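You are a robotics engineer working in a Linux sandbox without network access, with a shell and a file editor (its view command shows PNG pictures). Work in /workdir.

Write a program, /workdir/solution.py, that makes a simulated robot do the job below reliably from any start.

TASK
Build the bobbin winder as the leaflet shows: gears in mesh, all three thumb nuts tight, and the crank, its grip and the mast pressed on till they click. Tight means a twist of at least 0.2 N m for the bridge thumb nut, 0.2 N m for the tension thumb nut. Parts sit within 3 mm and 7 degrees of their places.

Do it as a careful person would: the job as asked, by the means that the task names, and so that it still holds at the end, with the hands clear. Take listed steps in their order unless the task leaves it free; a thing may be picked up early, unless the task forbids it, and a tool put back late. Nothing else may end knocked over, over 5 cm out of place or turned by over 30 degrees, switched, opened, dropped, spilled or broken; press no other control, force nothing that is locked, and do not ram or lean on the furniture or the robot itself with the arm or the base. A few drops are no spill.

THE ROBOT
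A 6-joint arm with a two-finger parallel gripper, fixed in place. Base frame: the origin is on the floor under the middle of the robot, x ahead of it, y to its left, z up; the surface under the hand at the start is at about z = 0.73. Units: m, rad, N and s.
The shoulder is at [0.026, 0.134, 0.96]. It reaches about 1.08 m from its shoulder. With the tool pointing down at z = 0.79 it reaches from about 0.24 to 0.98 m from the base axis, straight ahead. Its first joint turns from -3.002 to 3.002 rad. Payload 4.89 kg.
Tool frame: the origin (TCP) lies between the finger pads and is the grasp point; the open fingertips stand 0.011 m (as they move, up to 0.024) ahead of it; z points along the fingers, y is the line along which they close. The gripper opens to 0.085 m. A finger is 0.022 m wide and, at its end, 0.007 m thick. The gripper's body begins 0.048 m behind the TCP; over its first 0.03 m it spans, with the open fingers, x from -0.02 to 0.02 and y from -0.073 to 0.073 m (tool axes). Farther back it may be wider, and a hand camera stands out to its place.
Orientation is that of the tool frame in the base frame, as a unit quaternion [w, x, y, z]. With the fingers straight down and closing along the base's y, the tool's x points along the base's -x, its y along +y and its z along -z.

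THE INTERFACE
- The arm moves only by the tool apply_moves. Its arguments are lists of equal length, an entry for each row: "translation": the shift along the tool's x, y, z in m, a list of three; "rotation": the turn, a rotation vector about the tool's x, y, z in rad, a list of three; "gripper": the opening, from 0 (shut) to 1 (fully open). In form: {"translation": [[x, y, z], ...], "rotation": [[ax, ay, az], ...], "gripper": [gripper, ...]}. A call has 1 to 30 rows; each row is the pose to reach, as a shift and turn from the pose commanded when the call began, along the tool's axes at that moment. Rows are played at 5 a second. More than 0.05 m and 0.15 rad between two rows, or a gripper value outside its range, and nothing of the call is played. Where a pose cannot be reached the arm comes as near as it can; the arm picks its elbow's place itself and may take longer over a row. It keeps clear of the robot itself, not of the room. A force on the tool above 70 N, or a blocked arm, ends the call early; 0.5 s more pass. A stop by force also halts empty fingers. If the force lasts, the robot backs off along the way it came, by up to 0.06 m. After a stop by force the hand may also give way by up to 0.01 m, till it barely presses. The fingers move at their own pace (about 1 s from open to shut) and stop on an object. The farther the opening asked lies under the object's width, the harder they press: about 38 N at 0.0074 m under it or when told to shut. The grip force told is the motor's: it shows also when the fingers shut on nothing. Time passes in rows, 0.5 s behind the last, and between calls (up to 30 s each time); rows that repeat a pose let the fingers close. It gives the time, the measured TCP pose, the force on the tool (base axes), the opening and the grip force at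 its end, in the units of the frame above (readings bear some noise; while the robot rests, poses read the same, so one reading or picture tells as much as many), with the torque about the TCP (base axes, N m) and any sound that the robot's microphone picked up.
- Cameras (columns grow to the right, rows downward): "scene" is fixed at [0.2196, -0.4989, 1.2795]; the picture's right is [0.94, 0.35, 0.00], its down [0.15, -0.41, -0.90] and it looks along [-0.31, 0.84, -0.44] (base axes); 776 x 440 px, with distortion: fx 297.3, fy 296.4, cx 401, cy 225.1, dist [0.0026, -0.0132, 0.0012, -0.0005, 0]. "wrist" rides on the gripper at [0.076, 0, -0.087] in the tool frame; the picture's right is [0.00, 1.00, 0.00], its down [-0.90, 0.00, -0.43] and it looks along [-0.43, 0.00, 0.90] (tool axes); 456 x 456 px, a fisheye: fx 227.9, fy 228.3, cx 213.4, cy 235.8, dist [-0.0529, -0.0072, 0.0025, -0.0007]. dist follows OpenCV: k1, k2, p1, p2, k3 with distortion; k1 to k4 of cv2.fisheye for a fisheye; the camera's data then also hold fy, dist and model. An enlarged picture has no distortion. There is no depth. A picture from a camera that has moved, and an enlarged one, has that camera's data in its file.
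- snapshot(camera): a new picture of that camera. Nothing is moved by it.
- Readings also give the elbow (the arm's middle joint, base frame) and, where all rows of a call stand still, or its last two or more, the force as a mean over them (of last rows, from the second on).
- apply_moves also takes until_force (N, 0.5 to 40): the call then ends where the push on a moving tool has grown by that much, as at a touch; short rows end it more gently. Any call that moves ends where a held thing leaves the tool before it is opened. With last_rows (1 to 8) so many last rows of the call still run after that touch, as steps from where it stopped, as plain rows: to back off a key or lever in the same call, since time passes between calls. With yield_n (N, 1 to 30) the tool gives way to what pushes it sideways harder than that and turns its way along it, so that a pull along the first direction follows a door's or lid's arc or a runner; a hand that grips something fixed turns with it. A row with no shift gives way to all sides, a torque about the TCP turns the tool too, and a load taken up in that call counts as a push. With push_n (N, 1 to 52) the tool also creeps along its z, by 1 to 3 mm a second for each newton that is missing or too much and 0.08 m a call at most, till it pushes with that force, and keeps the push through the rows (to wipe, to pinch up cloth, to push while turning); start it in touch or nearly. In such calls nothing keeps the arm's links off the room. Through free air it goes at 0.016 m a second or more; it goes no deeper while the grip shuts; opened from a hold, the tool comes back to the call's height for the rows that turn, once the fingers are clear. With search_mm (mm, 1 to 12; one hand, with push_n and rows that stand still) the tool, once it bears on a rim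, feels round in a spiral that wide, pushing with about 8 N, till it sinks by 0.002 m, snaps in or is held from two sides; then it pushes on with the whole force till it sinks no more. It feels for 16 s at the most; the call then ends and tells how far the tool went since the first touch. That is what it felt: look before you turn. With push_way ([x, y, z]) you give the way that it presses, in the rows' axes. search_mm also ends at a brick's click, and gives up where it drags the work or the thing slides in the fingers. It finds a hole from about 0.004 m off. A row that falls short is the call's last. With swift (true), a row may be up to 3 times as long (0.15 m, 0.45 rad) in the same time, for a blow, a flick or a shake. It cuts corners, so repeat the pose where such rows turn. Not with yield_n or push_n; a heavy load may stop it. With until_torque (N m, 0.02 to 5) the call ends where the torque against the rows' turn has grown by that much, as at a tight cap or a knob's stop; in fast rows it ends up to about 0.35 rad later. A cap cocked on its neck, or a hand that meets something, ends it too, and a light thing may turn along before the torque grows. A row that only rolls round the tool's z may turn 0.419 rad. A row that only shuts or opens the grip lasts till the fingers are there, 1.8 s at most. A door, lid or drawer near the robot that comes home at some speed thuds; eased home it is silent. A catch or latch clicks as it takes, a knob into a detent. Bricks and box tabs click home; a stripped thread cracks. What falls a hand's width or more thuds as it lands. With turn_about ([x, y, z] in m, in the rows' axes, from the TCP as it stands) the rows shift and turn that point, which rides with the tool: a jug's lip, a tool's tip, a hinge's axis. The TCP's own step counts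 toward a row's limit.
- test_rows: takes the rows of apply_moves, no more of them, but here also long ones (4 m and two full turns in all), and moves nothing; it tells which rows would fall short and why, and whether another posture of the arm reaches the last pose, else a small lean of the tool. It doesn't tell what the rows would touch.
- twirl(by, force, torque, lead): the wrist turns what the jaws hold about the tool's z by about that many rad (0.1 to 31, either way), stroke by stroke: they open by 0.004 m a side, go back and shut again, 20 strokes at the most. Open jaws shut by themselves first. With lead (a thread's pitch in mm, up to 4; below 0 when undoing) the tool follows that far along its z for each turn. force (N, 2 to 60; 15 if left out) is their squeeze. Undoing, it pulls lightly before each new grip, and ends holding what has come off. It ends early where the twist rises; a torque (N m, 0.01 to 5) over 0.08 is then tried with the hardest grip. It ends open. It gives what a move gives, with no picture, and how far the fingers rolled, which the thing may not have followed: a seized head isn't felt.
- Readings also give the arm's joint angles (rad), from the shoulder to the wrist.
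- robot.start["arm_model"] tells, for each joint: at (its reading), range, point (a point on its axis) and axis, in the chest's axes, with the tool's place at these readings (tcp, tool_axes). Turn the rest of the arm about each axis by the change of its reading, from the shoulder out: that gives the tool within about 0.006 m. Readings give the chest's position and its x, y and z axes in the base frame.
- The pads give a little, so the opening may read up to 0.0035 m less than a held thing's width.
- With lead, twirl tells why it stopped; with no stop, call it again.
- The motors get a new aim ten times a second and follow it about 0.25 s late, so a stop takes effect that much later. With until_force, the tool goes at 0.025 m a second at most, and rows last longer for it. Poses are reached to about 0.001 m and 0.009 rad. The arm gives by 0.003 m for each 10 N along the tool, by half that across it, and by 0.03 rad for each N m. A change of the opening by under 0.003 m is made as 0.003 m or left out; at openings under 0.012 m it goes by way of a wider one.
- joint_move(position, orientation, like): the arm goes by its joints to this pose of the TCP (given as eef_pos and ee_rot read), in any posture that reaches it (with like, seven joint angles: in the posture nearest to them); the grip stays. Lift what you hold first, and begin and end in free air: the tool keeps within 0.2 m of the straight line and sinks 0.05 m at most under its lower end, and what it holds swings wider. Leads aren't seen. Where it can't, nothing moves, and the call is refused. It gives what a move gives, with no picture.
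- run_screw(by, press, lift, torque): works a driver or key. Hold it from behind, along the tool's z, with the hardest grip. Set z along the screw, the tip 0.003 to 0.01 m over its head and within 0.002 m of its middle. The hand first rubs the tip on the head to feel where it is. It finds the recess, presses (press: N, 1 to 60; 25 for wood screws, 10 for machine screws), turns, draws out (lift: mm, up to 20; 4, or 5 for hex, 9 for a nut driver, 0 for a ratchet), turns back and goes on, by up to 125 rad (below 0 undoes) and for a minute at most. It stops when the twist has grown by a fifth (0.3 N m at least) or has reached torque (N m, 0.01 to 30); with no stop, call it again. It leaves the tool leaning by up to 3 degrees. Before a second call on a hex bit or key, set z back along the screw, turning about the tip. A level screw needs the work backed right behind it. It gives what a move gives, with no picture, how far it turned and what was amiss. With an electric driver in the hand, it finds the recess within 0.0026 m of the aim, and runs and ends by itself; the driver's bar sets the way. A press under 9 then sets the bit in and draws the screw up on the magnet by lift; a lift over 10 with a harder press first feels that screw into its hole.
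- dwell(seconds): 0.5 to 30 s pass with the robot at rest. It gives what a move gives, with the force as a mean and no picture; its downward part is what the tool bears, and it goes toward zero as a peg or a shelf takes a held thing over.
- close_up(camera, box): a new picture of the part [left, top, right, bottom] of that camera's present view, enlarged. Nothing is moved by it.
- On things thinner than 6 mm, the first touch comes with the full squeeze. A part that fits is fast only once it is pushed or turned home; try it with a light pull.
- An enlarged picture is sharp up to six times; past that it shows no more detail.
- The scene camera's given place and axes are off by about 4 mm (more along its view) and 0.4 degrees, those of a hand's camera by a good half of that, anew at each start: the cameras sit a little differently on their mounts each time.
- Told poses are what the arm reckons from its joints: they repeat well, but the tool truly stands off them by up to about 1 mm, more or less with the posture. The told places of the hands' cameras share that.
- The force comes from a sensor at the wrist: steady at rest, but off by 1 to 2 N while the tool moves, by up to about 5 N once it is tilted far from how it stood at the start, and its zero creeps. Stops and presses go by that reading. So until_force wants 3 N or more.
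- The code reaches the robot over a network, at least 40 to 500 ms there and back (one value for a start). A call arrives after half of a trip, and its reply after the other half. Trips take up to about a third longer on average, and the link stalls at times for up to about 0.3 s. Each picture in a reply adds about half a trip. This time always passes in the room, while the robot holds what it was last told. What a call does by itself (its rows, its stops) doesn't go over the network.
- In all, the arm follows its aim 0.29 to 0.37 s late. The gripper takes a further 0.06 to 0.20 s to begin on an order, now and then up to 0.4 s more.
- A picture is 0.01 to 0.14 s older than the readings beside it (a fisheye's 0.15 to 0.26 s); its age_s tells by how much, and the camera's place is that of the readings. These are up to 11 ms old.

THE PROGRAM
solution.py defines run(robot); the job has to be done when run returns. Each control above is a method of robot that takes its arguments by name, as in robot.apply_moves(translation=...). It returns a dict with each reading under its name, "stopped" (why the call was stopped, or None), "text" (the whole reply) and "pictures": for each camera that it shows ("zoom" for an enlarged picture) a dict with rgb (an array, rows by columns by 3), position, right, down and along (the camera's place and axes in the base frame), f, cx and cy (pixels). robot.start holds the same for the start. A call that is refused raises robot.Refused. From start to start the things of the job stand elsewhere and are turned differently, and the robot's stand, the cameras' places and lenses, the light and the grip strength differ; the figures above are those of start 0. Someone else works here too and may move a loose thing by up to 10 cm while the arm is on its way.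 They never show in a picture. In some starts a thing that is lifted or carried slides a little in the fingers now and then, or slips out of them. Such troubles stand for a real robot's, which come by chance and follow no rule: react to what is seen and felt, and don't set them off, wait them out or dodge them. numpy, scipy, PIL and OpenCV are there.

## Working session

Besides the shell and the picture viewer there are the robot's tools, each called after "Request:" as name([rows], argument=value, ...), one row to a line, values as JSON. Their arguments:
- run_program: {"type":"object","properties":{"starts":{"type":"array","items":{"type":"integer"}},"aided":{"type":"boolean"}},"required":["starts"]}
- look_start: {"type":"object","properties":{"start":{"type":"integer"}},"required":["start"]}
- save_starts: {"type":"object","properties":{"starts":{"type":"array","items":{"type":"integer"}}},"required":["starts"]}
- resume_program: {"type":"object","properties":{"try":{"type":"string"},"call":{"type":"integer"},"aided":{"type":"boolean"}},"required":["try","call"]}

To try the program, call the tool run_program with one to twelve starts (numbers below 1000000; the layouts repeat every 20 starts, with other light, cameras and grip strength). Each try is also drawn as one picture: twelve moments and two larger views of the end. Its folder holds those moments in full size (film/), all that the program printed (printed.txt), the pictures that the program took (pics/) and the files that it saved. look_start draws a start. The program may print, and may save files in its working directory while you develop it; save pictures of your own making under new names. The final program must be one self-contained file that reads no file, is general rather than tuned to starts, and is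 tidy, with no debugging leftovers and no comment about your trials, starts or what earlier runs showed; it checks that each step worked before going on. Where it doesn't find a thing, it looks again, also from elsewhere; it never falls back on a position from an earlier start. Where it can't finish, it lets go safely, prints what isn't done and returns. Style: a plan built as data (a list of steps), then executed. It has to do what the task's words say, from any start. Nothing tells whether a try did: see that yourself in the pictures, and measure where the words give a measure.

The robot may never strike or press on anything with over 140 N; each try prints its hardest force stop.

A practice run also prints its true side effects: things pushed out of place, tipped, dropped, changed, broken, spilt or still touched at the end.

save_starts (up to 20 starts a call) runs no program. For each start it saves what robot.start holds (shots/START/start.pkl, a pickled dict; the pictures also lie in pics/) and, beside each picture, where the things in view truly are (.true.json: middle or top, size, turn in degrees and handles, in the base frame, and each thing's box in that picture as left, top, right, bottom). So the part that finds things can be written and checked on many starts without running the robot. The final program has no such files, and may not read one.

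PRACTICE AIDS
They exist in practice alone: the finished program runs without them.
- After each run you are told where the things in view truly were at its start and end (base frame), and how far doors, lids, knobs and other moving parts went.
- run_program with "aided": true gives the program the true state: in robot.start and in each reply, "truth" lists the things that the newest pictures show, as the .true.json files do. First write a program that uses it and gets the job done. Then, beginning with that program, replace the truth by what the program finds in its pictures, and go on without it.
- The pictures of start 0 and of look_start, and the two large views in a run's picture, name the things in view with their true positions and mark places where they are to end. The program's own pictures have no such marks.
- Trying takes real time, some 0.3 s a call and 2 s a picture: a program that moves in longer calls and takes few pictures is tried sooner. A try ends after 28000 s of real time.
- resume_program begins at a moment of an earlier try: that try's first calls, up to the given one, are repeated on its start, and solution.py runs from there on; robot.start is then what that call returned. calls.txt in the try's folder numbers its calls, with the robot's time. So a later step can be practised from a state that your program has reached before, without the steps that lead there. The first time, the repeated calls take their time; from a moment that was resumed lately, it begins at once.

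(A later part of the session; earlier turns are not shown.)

View /workdir/runs/038_start113/film.png

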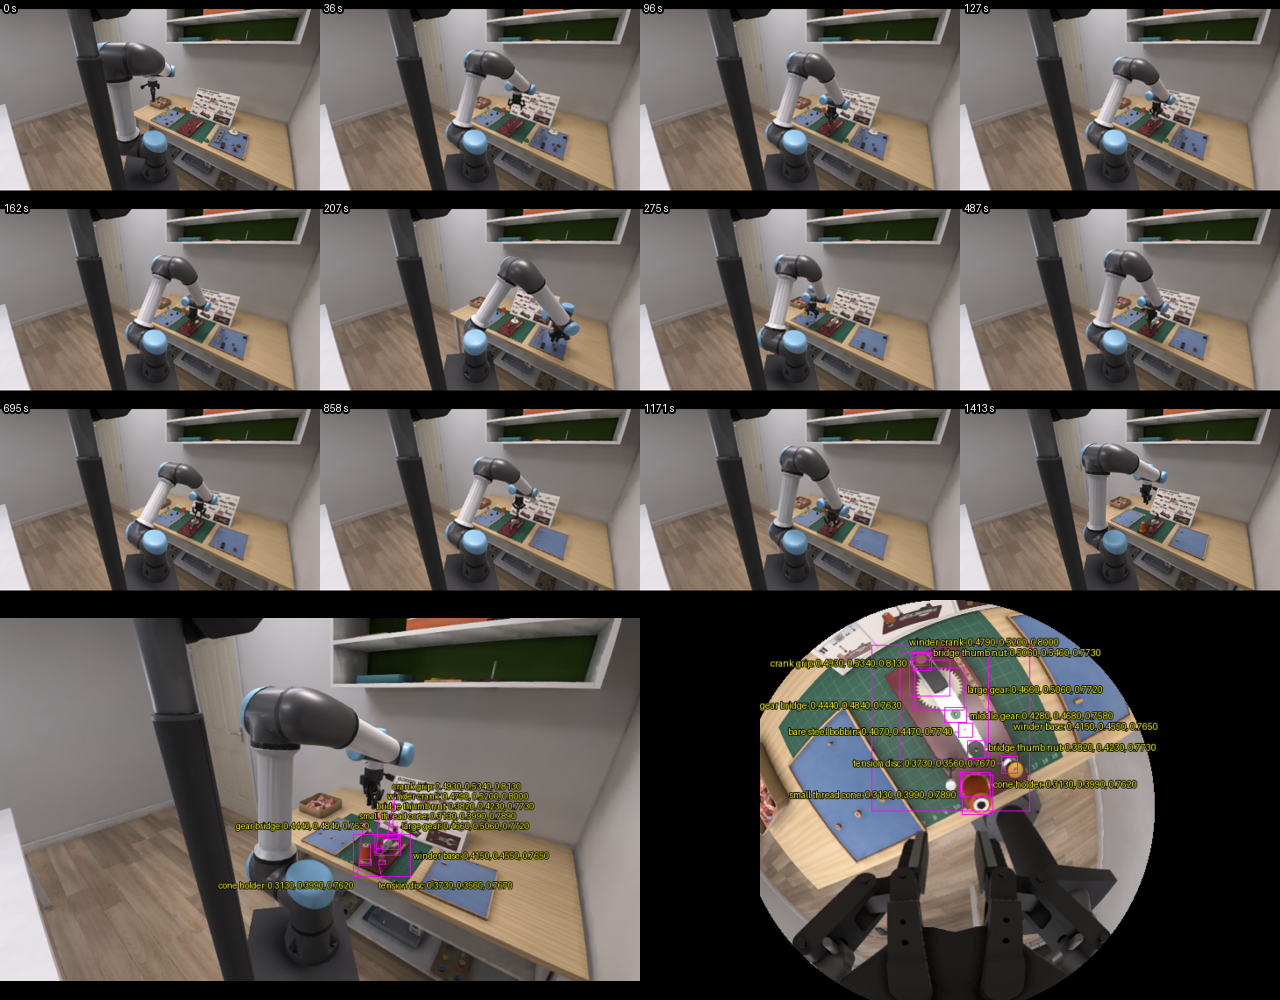

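```bash
cd /workdir && md5sum solution.py dev_backup_038/solution_final.py && wc solution.py && grep -n "open(\|pickle\|np.load\|imread\|truth" solution.py | head
```

```text
7acdbbac7707dfddf57338522783a29c  solution.py
7acdbbac7707dfddf57338522783a29c  dev_backup_038/solution_final.py
  2091  13206 106482 solution.py
```

```bash
cd /workdir && cat dev/build.py
```

```text
# ----------------------------------------------------------------------------- the plan

@dataclass(frozen=True)
class Step:
    """One part and its place on a host: the base or an earlier step's part (mm, in the host's frame)."""
    name: str
    kind: Kind
    host: str
    place: tuple
    rise: float             # how far above its place the part begins to go over something
    finish: str = 'set'     # 'set', 'screw' or 'press'
    yaw: float = 0.0        # in the base's frame
    play: float = 0.0       # how far its place may move when the host turns
    bite: float = 6.5       # how far down a nut the fingers reach to turn it; less where they would graze a neighbour


def on_post(name, kind, post, z, finish='set', **more):
    x, y, height = POSTS[post][:3]
    return Step(name, kind, 'base', (x, y, z), height - z, finish, **more)


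PLAN = [
    on_post('spindle gear', SPINDLE_GEAR, 'spindle', 0.5),
    on_post('large gear', LARGE_GEAR, 'large', 0.5),
    on_post('middle gear', MIDDLE_GEAR, 'middle', 0.5, yaw=np.pi / 18),
    on_post('left spacer', SPACER, 'left stud', 0),
    on_post('right spacer', SPACER, 'right stud', 0),
    Step('bridge', BRIDGE, 'base', (39, 0, 14), 36),
    on_post('left thumb nut', BLACK_NUT, 'left stud', 20, 'screw', bite=4.5),
    on_post('right thumb nut', BLACK_NUT, 'right stud', 20, 'screw'),
    Step('crank', CRANK, 'large gear', (0, 0, 40), 9, 'press'),
    Step('crank grip', GRIP, 'crank', (THROW, 0, 14), 13, 'press', play=4),
    on_post('felt', FELT, 'tension', 10),
    on_post('lower disc', DISC, 'tension', 14),
    on_post('upper disc', DISC, 'tension', 18.3),
    on_post('spring', SPRING, 'tension', 22.5),
    on_post('tension thumb nut', BRASS_NUT, 'tension', 37.5, 'screw'),
    on_post('cone holder', HOLDER, 'cone', 0),
    Step('thread cone', CONE, 'cone holder', (0, 0, 4), 28),
    Step('bobbin', BOBBIN, 'spindle gear', (0, 0, 21.5), 16),
    on_post('thread mast', MAST, 'mast', 0, 'press'),
]
SHORT = {'set': 1.8 * MM, 'screw': 8 * MM, 'press': 4 * MM}     # how far above its place a part may stop at first
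SEATED = 2.4 * MM
THREAD_PITCH, TWIST, PRESS = 1.0, 0.3, 50                       # mm, N m, N
ATTEMPTS = 8


# ----------------------------------------------------------------------------- the builder

TRAVEL_ROOM = 0.014
APPROACH = 0.035
HEAVIEST = 4.5      # N, more than any part weighs
LEVEL = np.radians(5)
GRID = np.radians(15)
# how far a pose may be off when it is fitted to a picture: three shifts (m) and three turns (rad)
STANDING = np.array([2, 2, 0.02, 1, 1, 50]) * MM
LEANING = np.array([2, 2, 3, 100, 100, 50]) * MM
GRIPPED = np.array([1, 1, 0.02, 2, 2, 50]) * MM
SLID = np.array([0.15, 1, 4, 5, 50, 50]) * MM
ADRIFT = np.array([2, 1, 3, 5, 50, 50]) * MM
ON_POST = np.array([0.1, 0.1, 3, 5, 5, 50]) * MM


@dataclass
class Grasp:
    hold: Pose      # the part's pose in the tool's frame
    width: float    # of the part between the fingers
    gap: float      # the opening with which they come and go
    cost: float


def crowding(clearances):
    """A cost for coming close to things; infinite for touching one."""
    if clearances.min() < 0.3 * MM:
        return np.inf
    return float((np.exp(-clearances / (4 * MM)) + 2 * np.exp(-clearances / MM)).sum())


def approach(tool, length=APPROACH):
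    return [tool.shifted(-tool.axis * back) for back in np.arange(0, length + MM, 0.005)]


def standoff(kind):
    """How far back from its grasp the fingertips are well clear of a part."""
    _, z, depth, _ = kind.hold
    return (kind.size[2] - z + depth) * MM + 0.018


def resting(kind, hold, width):
    """The most upright axes with which a part, held so, can be put on a flat top without the hand touching it."""
    hand, tool = hand_balls(width + 0.01), hold.inverse()
    axes = turn(np.outer(np.linspace(0, 1, 25), turn_vector(swing(tool.axis, -EZ))))
    ups = axes[:, 2].T
    room = (tool.at(hand[:, :3]) @ ups - hand[:, 3:]).min(0) - (kind.shape.hull @ ups).min(0)
    return axes[np.argmax(room >= min(-2 * MM, room[-1]))]


def jaws_on(kind, tips):
    """The fingertips' pose in a part's frame, centred on it, and the width that they find there; None if in doubt."""
    x, y, z = tips.local(kind.shape.surface).T
    inside, usual = np.minimum(11.5 * MM - np.abs(x), -z), kind.hold[3] * MM
    near, firm = y[inside > -MM], y[inside > 2.5 * MM]
    if not len(near) or z[inside > -MM].min() < -0.062 or np.ptp(near) > FULL_GAP - 0.012:
        return None
    if abs(np.ptp(near) - usual) < 1.2 * MM:
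        return tips, usual
    if len(firm) and np.ptp(near) - np.ptp(firm) < 1.5 * MM:
        return tips @ Pose(EY * (near.min() + near.max()) / 2), np.ptp(near)
    return None


@cache
def pinches(kind, yaw, pitch):
    """The tool's poses in a part's frame as it comes in this way: each with the part's width, how shallow it is, and a cost."""
    x, z, depth, usual = np.array(kind.hold) * MM
    overlap, found = min(8 * MM, kind.size[2] * MM - z + depth), []
    for shallow, offset in product(np.arange(-3 * MM * (abs(pitch) > 0.6), depth + 3.4 * MM, 1.5 * MM), (0, -5 * MM, 5 * MM)):
        tips = Pose((x, 0, z), hand_axes(yaw, pitch)) @ Pose((offset, 0, depth - shallow))
        tips, width = (jaws_on(kind, tips) or (None, 0)) if pitch or yaw % np.pi else (tips, usual)
        if tips:
            tool = tips @ Pose(-tip_reach(width) * EZ)
            tilt = Pose(R=resting(kind, tool.inverse(), width)).tilt
            cost = 8 * tilt + 5 * max(0, abs(pitch) - tilt - 1) + 2.4 * max(shallow, 0) / overlap + 120 * abs(offset)
            found.append((tool, width, shallow - depth, cost))
    return found


def grasps(part, roll):
    """The ways to take hold of a part; leaning, shallow and off-centre ones cost more, as do those that leave it tilted."""
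    kind, pose = part.kind, part.pose
    if kind.period > np.pi:
        pivot = Pose(np.array([kind.hold[0], 0, kind.hold[1]]) * MM)
        levelled = pivot @ Pose(R=pose.R.T @ turn(EZ * pose.yaw)) @ pivot.inverse()
        frames = [Pose(), levelled] if LEVEL < pose.tilt < 0.7 else [Pose()]
        sides = product(frames, np.arange(0, 4, 2 if pose.tilt < 0.4 else 1) * np.pi / 2)
    else:
        first = bearing(pose.R[2]) if pose.tilt > LEVEL else -pose.yaw
        sides = [(upright((0, 0, 0), first + i * GRID), 0) for i in range(24)]
    for (frame, yaw), pitch in product(sides, np.radians(np.arange(-168, 169, 12))):
        axes = frame.R @ hand_axes(yaw, pitch)
        world = Pose(part.middle, pose.R @ axes)
        lean = np.pi - world.tilt
        if lean < 0.9:
            cost = (lean + 2 * abs(world.R[2, 1]) + 0.08 * abs(wrist_roll(world) - roll)
                    + (2 + 0.3 * abs(pitch)) * (axes[2, 2] > -0.999))
            for (tool, width, short, awkward), room in product(pinches(kind, yaw, pitch), (10 * MM, 5 * MM)):
                if short < 0.6 * MM + 3 * MM * lean:
                    yield Grasp((frame @ tool).inverse(), width, width + room, cost + awkward + 0.4 * (room < 10 * MM))


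def fingertips(tool, gap):
    return tool.at([(0, side * (gap / 2 + 4 * MM), tip_reach(gap)) for side in (-1, 1)])


def wiggle(tool, pivot, radius, sway):
    """Rows that shake the tool round its pose, sideways and about the upright through a point."""
    phases = np.linspace(0, 1, ROWS)
    turned_tools = swivelled(tool, pivot, sway * np.sin(4 * np.pi * phases))
    return [turned_tool.shifted(radius * np.sin(np.pi * phase) ** 2 * heading(7.4 * np.pi * phase))
            for turned_tool, phase in zip(turned_tools, phases)]


class Builder:
    def __init__(self, robot):
        self.arm = Arm(robot)
        self.bench = None
        self.held = None        # the part in the fingers, with its pose in the tool's frame
        self.wanted = []
        self.last_seen = {}
        self.mishaps = np.zeros((0, 3))     # where the fingertips failed to take or to bring a part

    # ------------------------------------------------------------------------- getting about

    def clearances(self, tools, gap, without=None, held=None):
        """How far the arm keeps from each thing; a held part needs room to slide out of the fingers without being towed."""
        hand = hand_balls(gap)
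        if held:
            hull = held.pose.at(held.kind.shape.hull)
            slide = max(0.0, tip_reach(gap) - hull[:, 2].min() - TRAVEL_ROOM)
            hull = np.vstack([hull, hull + slide * EZ])
            hand = np.vstack([hand, np.c_[hull, np.zeros(len(hull))]])
        cloud = [np.c_[tool.at(hand[:, :3]), hand[:, 3]] for tool in tools]
        return self.bench.clearances(np.vstack(cloud + [Posture(t.p, t.axis).balls for t in tools]), without)

    def free_height(self, tool, z, gap):
        """The lowest height from z up at which the hand, with what it holds, has room to travel."""
        while z < 1.08:
            over = Pose((*tool.p[:2], z), tool.R)
            lack = TRAVEL_ROOM - min(self.clearances([over], g, held=self.held).min() for g in {self.arm.gap, gap} - {None})
            if lack < 0:
                break
            z += lack + 0.003
        return z

    def travel(self, goal, gap=None):
        """Goes across to the goal, no higher than the things on the way call for."""
        start = self.arm.pose
        way = course(start, goal)
        if not all(map(reachable, way)):
            way = course(start, plumb(start), plumb(goal), goal)
        low = min(start.p[2], goal.p[2])
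        heights = np.array([self.free_height(tool, low, gap) for tool in way])
        heights[[0, -1]] = np.maximum(heights[[0, -1]], (start.p[2], goal.p[2]))
        heights = np.minimum(np.maximum.accumulate(heights), np.maximum.accumulate(heights[::-1])[::-1])
        steps = np.abs(np.subtract.outer(np.arange(len(way)), np.arange(len(way))))
        heights = (heights - 0.012 * np.clip(steps - 2, 0, None)).max(1)
        way = [Pose((*tool.p[:2], z), tool.R) for tool, z in zip(way, heights)]
        self.arm.follow(straight(start, way[0]), way, straight(way[-1], goal), gap=gap)

    def stand_over(self, point, height, yaw):
        """Brings the camera as nearly over a point, and the hand as near to this yaw, as it can."""
        gap = self.arm.gap_order if self.held else FULL_GAP
        inward = unit((SHOULDER - point) * (1, 1, 0))
        options = [(pull * 30 + rise * 10 + abs(off), pull, rise, off) for pull in np.arange(0, 0.3, 0.03)
                   for rise in np.arange(0, 0.2, 0.03) for off in np.arange(-5, 7) * np.pi / 6]
        for _, pull, rise, off in sorted(options):
            axes = hand_axes(yaw + off)
            tool = Pose(point + pull * inward + (height + rise) * EZ - axes @ CAMERA_MOUNT.p, axes)
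            if self.bench.admits(tool) and self.clearances([tool], gap, held=self.held).min() > TRAVEL_ROOM:
                return self.travel(tool, gap)
        raise Trouble('there is no place to look from')

    def stand_beside(self, part):
        """Brings the camera to where it sees a part aslant, from another side than before."""
        yaw = bearing(-self.arm.pose.R[:, 0]) + 2.1
        self.stand_over(part.pose.p - 0.07 * heading(yaw), 0.13 + part.radius, yaw)

    def screens(self, without=None):
        tool = self.arm.pose
        return (self.bench.assembly(without) + [part.body for part in self.bench.loose if part is not without]
                + [(finger_screen(self.arm.gap), tool)] + ([(self.held.kind.shape, tool @ self.held.pose)] if self.held else []))

    # ------------------------------------------------------------------------- taking stock

    def survey(self):
        """Looks over the bench from high up, with the fingers pointed past it, then at the base and the trays."""
        arm = self.arm
        yaw = np.pi / 4
        high = Pose(heading(yaw) * 0.55 + 1.25 * EZ, hand_axes(yaw, -0.22))
        arm.move(Pose((*arm.pose.p[:2], 1.1), arm.pose.R), high, gap=FULL_GAP)
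        picture = arm.robot.snapshot(camera='wrist')['pictures']['wrist']

        def overview():
            view = View(picture, told_pose(picture), arm.balance)
            return TopView([view], heading(yaw) * 0.636 + TRAY_Z * EZ, 0.7, 0.0025, yaw - np.pi / 2)
        arm.balance = white_balance(overview())
        self.bench = Bench(overview())
        self.find_base()
        self.calibrate()
        tops = []
        for i, tray in enumerate(self.bench.trays):
            tops.append(self.scan(tray.pose.p + 0.03 * self.bench.frame.R[:, 0]))
            self.bench.trays[i] = Tray(tops[-1], patches(opened(BLUE.mask(tops[-1].image), 5))[0])
        self.bench.take_stock(tops, self.wanted)
        self.search(self.bench.frame.p, self.wanted)

    def search(self, near, kinds, least=FAIR):
        """Looks over the bench, from this point outwards, till it has seen the parts of these kinds so well."""
        bench = self.bench
        stations = [bench.front.at((x, y, 0)) for x in (0.15, 0.36) for y in np.linspace(-1, 1, 4) * (bench.spread + 0.12)]
        for centre in [near] + sorted(stations, key=lambda centre: np.linalg.norm(centre - near)):
            if all(len(bench.stock(kind, least)) >= self.wanted.count(kind) for kind in kinds):
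                return
            self.look_over(centre)

    def look_over(self, centre):
        top = self.scan(centre * (1, 1, 0) + TRAY_Z * EZ)
        self.bench.follow_trays(top)
        self.bench.review(top)
        self.bench.take_stock([top], self.wanted)

    def scan(self, centre):
        self.stand_over(centre, 0.42, self.bench.frame.yaw)
        return self.arm.scan(centre * (1, 1, 0) + PLATE_Z * EZ, 0.24, 3)

    def find_base(self):
        """Finds the base from above, and gives that view; while its posts are bare, they tell which end is which."""
        arm, bench = self.arm, self.bench
        self.stand_over(bench.base.p, 0.36, bench.frame.yaw)
        plate = bench.find_plate(arm.scan(bench.base.p, 0.28, 1))
        yaw = bench.base.yaw + wrap(plate.yaw - bench.base.yaw, np.pi)
        view = arm.look(plate.p, 0.17)
        fits = []
        for end in (0,) if bench.mounted else (0, np.pi):
            tries = [slide_search(BASE, upright(plate.p, yaw + end + off), view, (EX, EY), 0.025)
                     for off in np.radians(np.arange(-6, 6.1, 1))]
            pose = refine(BASE, max(tries, key=lambda t: t[0])[1], [view], np.array([0.005, 0.005, 0, 0, 0, 0.03]),
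                          reaches=(4, 2, 1.5, 1))
            marks = slide_search(POST_SET, pose, view, (EX, EY), 0.004)
            fits.append((marks[0], pose))
        bench.base = max(fits, key=lambda fit: fit[0])[1]
        return view

    def check_base(self):
        """Finds the base anew; it counts as moved only to a place that its landmarks bear out."""
        before = self.bench.base
        if not self.fit_base(self.find_base(), 0.01) or apart(before, self.bench.base) < 0.002:
            self.bench.base = before

    def calibrate(self):
        bench, arm = self.bench, self.arm
< truncated lines 305-514 >
..._reach(gap)), STRAIGHT_DOWN)
        shunned = np.vstack([self.mishaps, arm.pose.at(held.middle)])[:, :2]
        spots = [bench.front.at((x, y, 0)) for x in np.arange(0.06, 0.4, 0.02) for y in np.arange(-0.56, 0.57, 0.02)]
        for spot in sorted(spots, key=lambda spot: np.linalg.norm(spot - arm.pose.p) + 2 * max(0, np.hypot(*spot[:2]) - 0.75)):
            spot[2] = bench.floor(spot) or np.inf
            if (spot[2] > TRAY_Z or bench.clearances(np.array([(*spot + 0.004 * EZ, 0)])).min() < 3.5 * MM
                    or cdist([spot[:2]], shunned).min() < 0.05):
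                continue
            options = []
            for yaw in np.arange(12) * np.pi / 6:
                place = upright(spot, bench.frame.yaw + yaw)
                tool = place @ rest @ held.pose.inverse()
                if (bench.admits(tool, tool.shifted(0.1 * EZ - APPROACH * tool.axis), (place @ square).shifted(0.1 * EZ))
                        and bench.clearances(np.c_[place.at(cloud), 0 * cloud[:, 0]]).min() > 3.5 * MM
                        and all(bench.floor(place.at((*corner, 0))) == spot[2] for corner in rim)):
                    room = self.clearances(approach(tool.shifted(4 * MM * EZ)) + [tool.shifted(0.03 * EZ)], gap)
                    cost = crowding(room) + crowding(self.clearances([(place @ square).shifted(0.006 * EZ)], gap))
                    options.append((cost + 0.1 * abs(wrist_roll(tool) - wrist_roll(arm.pose)), yaw, place @ rest))
            if options and min(options)[0] < 1.6:
                return min(options)[2]
        raise Trouble(f'there is no free spot for the {held.kind.name}')

    def set_down(self):
        """Puts the held part on a free spot nearby, as upright as the hand's hold allows."""
        arm, held = self.arm, self.held
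        kind, gap = held.kind, arm.holds + 0.01
        axes = resting(kind, held.pose, arm.holds)
        hull = kind.shape.hull @ axes.T
        pose = self.free_place(Pose(-np.r_[hull[:, :2].mean(0), hull[:, 2].min()], axes), gap)
        over = (pose @ held.pose.inverse()).shifted(0.02 * EZ)
        try:
            self.travel(over)
        except Trouble:
            self.mishaps = np.vstack([self.mishaps, pose.p + 0.1 * EZ])
            raise
        arm.feel(over, -0.026 * EZ, 0.0015, 4)
        self.release(gap)
        self.bench.loose.append(Part(kind, pose, SURE))

    def release(self, gap, kind=None):
        kind = kind or self.held.kind
        self.arm.grip(gap)
        self.held = None
        self.arm.move(self.arm.pose.shifted(-self.arm.pose.axis * standoff(kind)))

    def fetch(self, step):
        """Takes a part for this step, upright and square in the fingers; None if there is none about."""
        bench, kind = self.bench, step.kind
        for least in [LIKELY] * 2 + [FAIR] * 8:
            if len(bench.stock(kind)) < self.wanted.count(kind):
                self.search(self.last_seen.get(kind, bench.frame.p), [kind], least)
            if not bench.stock(kind):
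                bench.refuted.clear()
                return None
            part = min(bench.stock(kind), key=lambda part: part.pose.tilt - part.score)
            self.last_seen[kind] = part.middle
            grasp = self.close_in(part, step)
            if grasp is None:
                if part.doubts > 1:
                    bench.loose.remove(part)
                    bench.refuted.append(part)
                continue
            self.pick(part, grasp)
            if part.pose.tilt < LEVEL and grasp.hold.tilt > np.pi - LEVEL:
                return grasp
            self.set_down()
        raise Trouble(f'the {kind.name} cannot be taken up')

    # ------------------------------------------------------------------------- mounting

    def seat(self, step):
        bench = self.bench
        host = Pose() if step.host == 'base' else bench.mounted[step.host].pose
        yaw = wrap(host.yaw, np.pi / 2) if step.kind is CRANK else step.yaw
        return bench.base @ upright(host.at(np.array(step.place) * MM), yaw)

    def fit_base(self, view, sway):
        """Follows the base by its landmarks in a view, then more finely by its posts; tells whether they were there."""
        bench, found = self.bench, False
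        for marks, span in ((bench.landmarks(), 0.004), (POST_SET, 0.0015)):
            screens = self.screens()[2:]
            pose = slide_search(marks, bench.base, view, (EX, EY), span, screens)[1]
            pose = refine(marks, pose, [view], np.array([MM, MM, 0, 0, 0, sway]), screens)
            if support(marks, pose, [view], screens) > 0.35:
                bench.base, found = pose, True
        return found

    def sight_base(self, near):
        """Follows the base by what shows round a point; seeks it anew if that is not where it was."""
        arm, bench = self.arm, self.bench
        view = arm.look(near + 0.02 * arm.pose.R[:, 0], 0.09)
        if not self.fit_base(view, 0.001) and len(Trace(view, bench.landmarks(), bench.base, self.screens()[2:]).local) > 100:
            here = bench.base.inverse() @ arm.pose
            self.check_base()
            self.travel(bench.base @ here)

    def sight_host(self, step):
        """Measures from above where the part that takes this step's part stands, and how it is turned."""
        arm, bench = self.arm, self.bench
        host = bench.mounted[step.host]
        self.stand_over(self.seat(step).p, 0.15, bearing(-arm.pose.R[:, 0]))
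        self.sight_base(self.seat(step).p)
        kind, pose = host.kind, bench.base @ host.pose
        view = arm.look(Part(kind, pose).middle, host.radius + 0.01)
        screens = self.screens(host)
        turns = np.arange(-12, 13) * 0.035 if kind is CRANK else np.arange(4) * kind.outline_period / 4
        pose = max((slide_search(kind.shape, pose @ upright((0, 0, 0), a), view, (EX, EY), 0.001, screens)
                    for a in turns), key=lambda found: found[0])[1]
        pose = refine(kind.shape, pose, [view], STANDING, screens)
        pose = bench.base.inverse() @ (pose if kind is CRANK else oriented(kind, pose, [view], screens))
        host.pose = upright((*pose.p[:2], host.pose.p[2]), pose.yaw)

    def insert(self, step, angle):
        """Slides the held part over its post; gives how far above its place it stopped."""
        arm = self.arm

        def home():
            return self.seat(step) @ upright((0, 0, 0), angle) @ self.held.pose.inverse()

        def left():
            return arm.pose.p[2] - home().p[2]
        hover = (step.rise + 8) * MM * EZ
        short, astride = SHORT[step.finish], (step.rise - 2.5) * MM
        for attempt in range(3):
            if attempt == 2:
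                self.check_base()
            self.travel(home().shifted(hover))
            self.sight_base(self.seat(step).p)
            self.sight_held()
            arm.feel(home().shifted(hover), -hover - 3 * MM * EZ, 0.0015, 8, yield_n=2)
            if left() > astride:
                arm.push([arm.pose] * 5, 9, search_mm=4)
            if -SEATED < left() < astride:
                break
        else:
            raise Trouble(f'the {step.name} does not go over its post')
        sway = min(step.kind.outline_period / 2, 0.2 if step.kind.period < np.pi else 1.2 / step.kind.size[0]) or 0.1
        for force, radius in ((5, 1.2 * MM), (8, 2 * MM), (20, 0.8 * MM), (35, 0)):
            if left() > short:
                arm.push(wiggle(arm.pose, self.seat(step).p, radius, sway), force)
        return left()

    def point_crank(self, step):
        """Turns the held crank, and the gears with it, till it points along the bridge."""
        seat, gear = self.seat(step), self.bench.mounted[step.host]
        off = wrap(seat.yaw - self.bench.base.yaw)
        if abs(off) > np.radians(2):
            self.arm.follow(swivelled(self.arm.pose, seat.p, np.linspace(0, -off, 12)))
            gear.pose = upright(gear.pose.p, gear.pose.yaw - off)

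    def put_on(self, step, grasp):
        """Brings the held part to its place; gives the turn with which it went on."""
        arm = self.arm
        grasp.hold = self.held.pose
        cost, angle = self.best_placement(step, grasp, wrist_roll(arm.pose))
        if cost == np.inf:
            raise Trouble(f'there is no room to mount the {step.name}')
        try:
            if self.insert(step, angle) < SHORT[step.finish] and step.kind is CRANK:
                self.point_crank(step)
        except Trouble:
            if arm.holds or np.linalg.norm((arm.pose.p - self.seat(step).p)[:2]) > 0.02:
                raise
        self.release(grasp.gap)
        return angle

    def place(self, step):
        """Puts a step's part on its post; one that is nowhere about may have fallen onto it, and is sought there."""
        bench = self.bench
        if step.host != 'base':
            self.sight_host(step)
        grasp = self.fetch(step)
        self.arm.clicked = False
        angle = self.put_on(step, grasp) if grasp else 0.0
        bench.mounted[step.name] = Part(step.kind, bench.base.inverse() @ self.seat(step) @ upright((0, 0, 0), angle))
        self.wanted.remove(step.kind)

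    def sight_mounted(self, step):
        """The best fit of a mounted part along its post."""
        part = self.bench.mounted[step.name]
        kind, seat = part.kind, self.bench.base @ part.pose
        rise = step.rise * MM
        view = self.arm.look(Part(kind, seat).middle + rise / 2 * EZ, part.radius + 0.008 + rise / 3)
        screens = self.screens(part)
        turns = np.arange(-2, 3) * min(kind.outline_period / 5, 0.04) if kind.period else [0]
        if step.play:
            seat = slide_search(kind.shape, seat, view, (EX, EY), step.play * MM, screens)[1]
        fits = []
        for middle, span, odds in ((0, SEATED, 1.0), (rise / 2 + SEATED, rise / 2, 0.8)):
            pose = max((slide_search(kind.shape, seat @ upright(middle * EZ, a), view, [EZ], span, screens) for a in turns),
                       key=lambda found: found[0])[1]
            pose = refine(kind.shape, pose, [view], ON_POST, screens)
            fits.append(Part(kind, pose, odds * likeness(kind, pose, [view], screens)))
        return max(fits, key=lambda fit: fit.score)

    def height(self, step, highest):
        """Looks how far above its place a part sits on its post; None if no look shows it lower than this."""
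        bench, part = self.bench, self.bench.mounted[step.name]
        for look in range(3):
            if look == 2:
                self.check_base()
            if look:
                self.stand_beside(Part(step.kind, bench.base @ part.pose))
                self.sight_base(bench.base.at(part.pose.p))
            seen = self.sight_mounted(step)
            height = bench.base.local(seen.pose.p)[2] - part.pose.p[2]
            if seen.score > LIKELY and -SEATED < height < highest:
                part.pose = upright(part.pose.p, seen.pose.yaw - bench.base.yaw)
                return height
        return None

    def count_as_loose(self, step):
        seen = self.sight_mounted(step)
        del self.bench.mounted[step.name]
        self.wanted.append(step.kind)
        self.last_seen[step.kind] = seen.middle
        self.bench.loose += [seen] if seen.score > LIKELY else []

    def screw(self, step, height):
        """Runs a thumb nut down its stud; tells whether the twist rose with the nut alone in the grip."""
        arm, kind = self.arm, step.kind
        width = kind.hold[3] * MM
        grasp = self.seat(step).p + ((kind.size[2] - step.bite) * MM + tip_reach(width)) * EZ

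        def tool(above):
            return Posture(grasp + max(above, 0) * EZ, -EZ).tool(wrist_roll(arm.pose))
        self.travel(tool(height + standoff(kind)), width + 0.01)
        for _ in range(6):
            arm.move(tool(height), gap=width + 0.01)
            arm.take(arm.robot.twirl(by=31, force=15, torque=TWIST, lead=THREAD_PITCH))
            height -= arm.reply['fingers rolled'] / (2 * np.pi) * THREAD_PITCH * MM
            snagged = arm.gap > width + 0.016
            if arm.reply['stopped'] or snagged:
                break
        tight = 'twist' in (arm.reply['stopped'] or '') and not snagged
        self.release(arm.gap + 0.006 if snagged else width + 0.01, kind)
        return tight

    def press(self, step, height):
        """Presses a part home with the tips of the shut fingers; tells whether it has clicked."""
        arm, kind = self.arm, step.kind
        if not arm.clicked:
            top = self.seat(step).p + (max(height, 0) + kind.crown * MM) * EZ
            over, back = Posture(top + (tip_reach(0) + 0.008) * EZ, -EZ).tool(wrist_roll(arm.pose)), arm.pose
            self.travel(over, 0)
            arm.grip(0)
            if arm.feel(over, -0.014 * EZ, 0.0015, 4):
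                arm.push([arm.pose] * 10, PRESS)
            arm.move(over)
            self.travel(back, kind.hold[3] * MM + 0.02)
        return arm.clicked

    def mount(self, step):
        if step.name not in self.bench.mounted:
            self.place(step)
        height = self.height(step, SEATED if step.finish == 'set' else SHORT[step.finish] + 1.5 * MM)
        if height is None:
            self.count_as_loose(step)
            raise Trouble(f'the {step.name} is not down in its place')
        if step.finish != 'set':
            if not getattr(self, step.finish)(step, height):
                raise Trouble(f'the {step.name} is not fast')
            if self.height(step, SEATED) is None:
                raise Trouble(f'the {step.name} is stuck above its place')

    def recover(self):
        """Gets the hand up and empty."""
        arm = self.arm
        if self.held and not arm.holds:
            self.last_seen[self.held.kind] = arm.pose.p
            self.held = None
        arm.move(arm.pose.shifted(0.03 * EZ))
        if self.held:
            self.set_down()

    def persist(self, name, work):
        """Does a piece of work, anew after each trouble; tells whether it got done."""
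        for attempt in range(ATTEMPTS):
            try:
                if attempt:
                    self.recover()
                work()
                return True
            except (Trouble, self.arm.robot.Refused) as trouble:
                print(f'{name}: {trouble}')
        return False

    def withdraw(self):
        self.recover()
        self.arm.move(self.arm.pose.shifted(0.06 * EZ))

    def execute(self, plan):
        """Takes the steps in their order; gives those that are left undone."""
        left = list(plan)
        self.wanted = [step.kind for step in plan]
        if self.persist('survey', self.survey):
            while left and self.persist(left[0].name, partial(self.mount, left[0])):
                left.pop(0)
        self.persist('withdrawal', self.withdraw)
        return left


def run(robot):
    left = Builder(robot).execute(PLAN)
    print('Not done: ' + ', '.join(step.name for step in left) if left else 'The bobbin winder is built.')
```

```bash
cd /workdir && ls -d */ | head -30; d=$(ls -d */038_start113 2>/dev/null || ls -d 038_start113); echo $d; cat $d/printed.txt | head -20; grep -n "twirl" $d/calls.txt | head -20; head -5 $d/calls.txt
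```

```text
dev/
dev_backup_025/
dev_backup_027/
dev_backup_031/
dev_backup_033/
dev_backup_035/
dev_backup_037/
dev_backup_038/
pics/
runs/
shots/
start0/
tmp/
runs/038_start113
left thumb nut: the left thumb nut is not fast
cone holder: the part slipped out of the fingers
The bobbin winder is built.
157:157 368.1 s twirl
159:159 433.5 s twirl
161:161 487.3 s twirl
175:175 525.6 s twirl
196:196 628.8 s twirl
198:198 695.2 s twirl
200:200 733.3 s twirl
364:364 1106.1 s twirl
366:366 1171.2 s twirl
368:368 1209.6 s twirl
1 4.0 s apply_moves
2 4.2 s snapshot
3 7.8 s apply_moves
4 8.0 s close_up
5 8.5 s close_up
```

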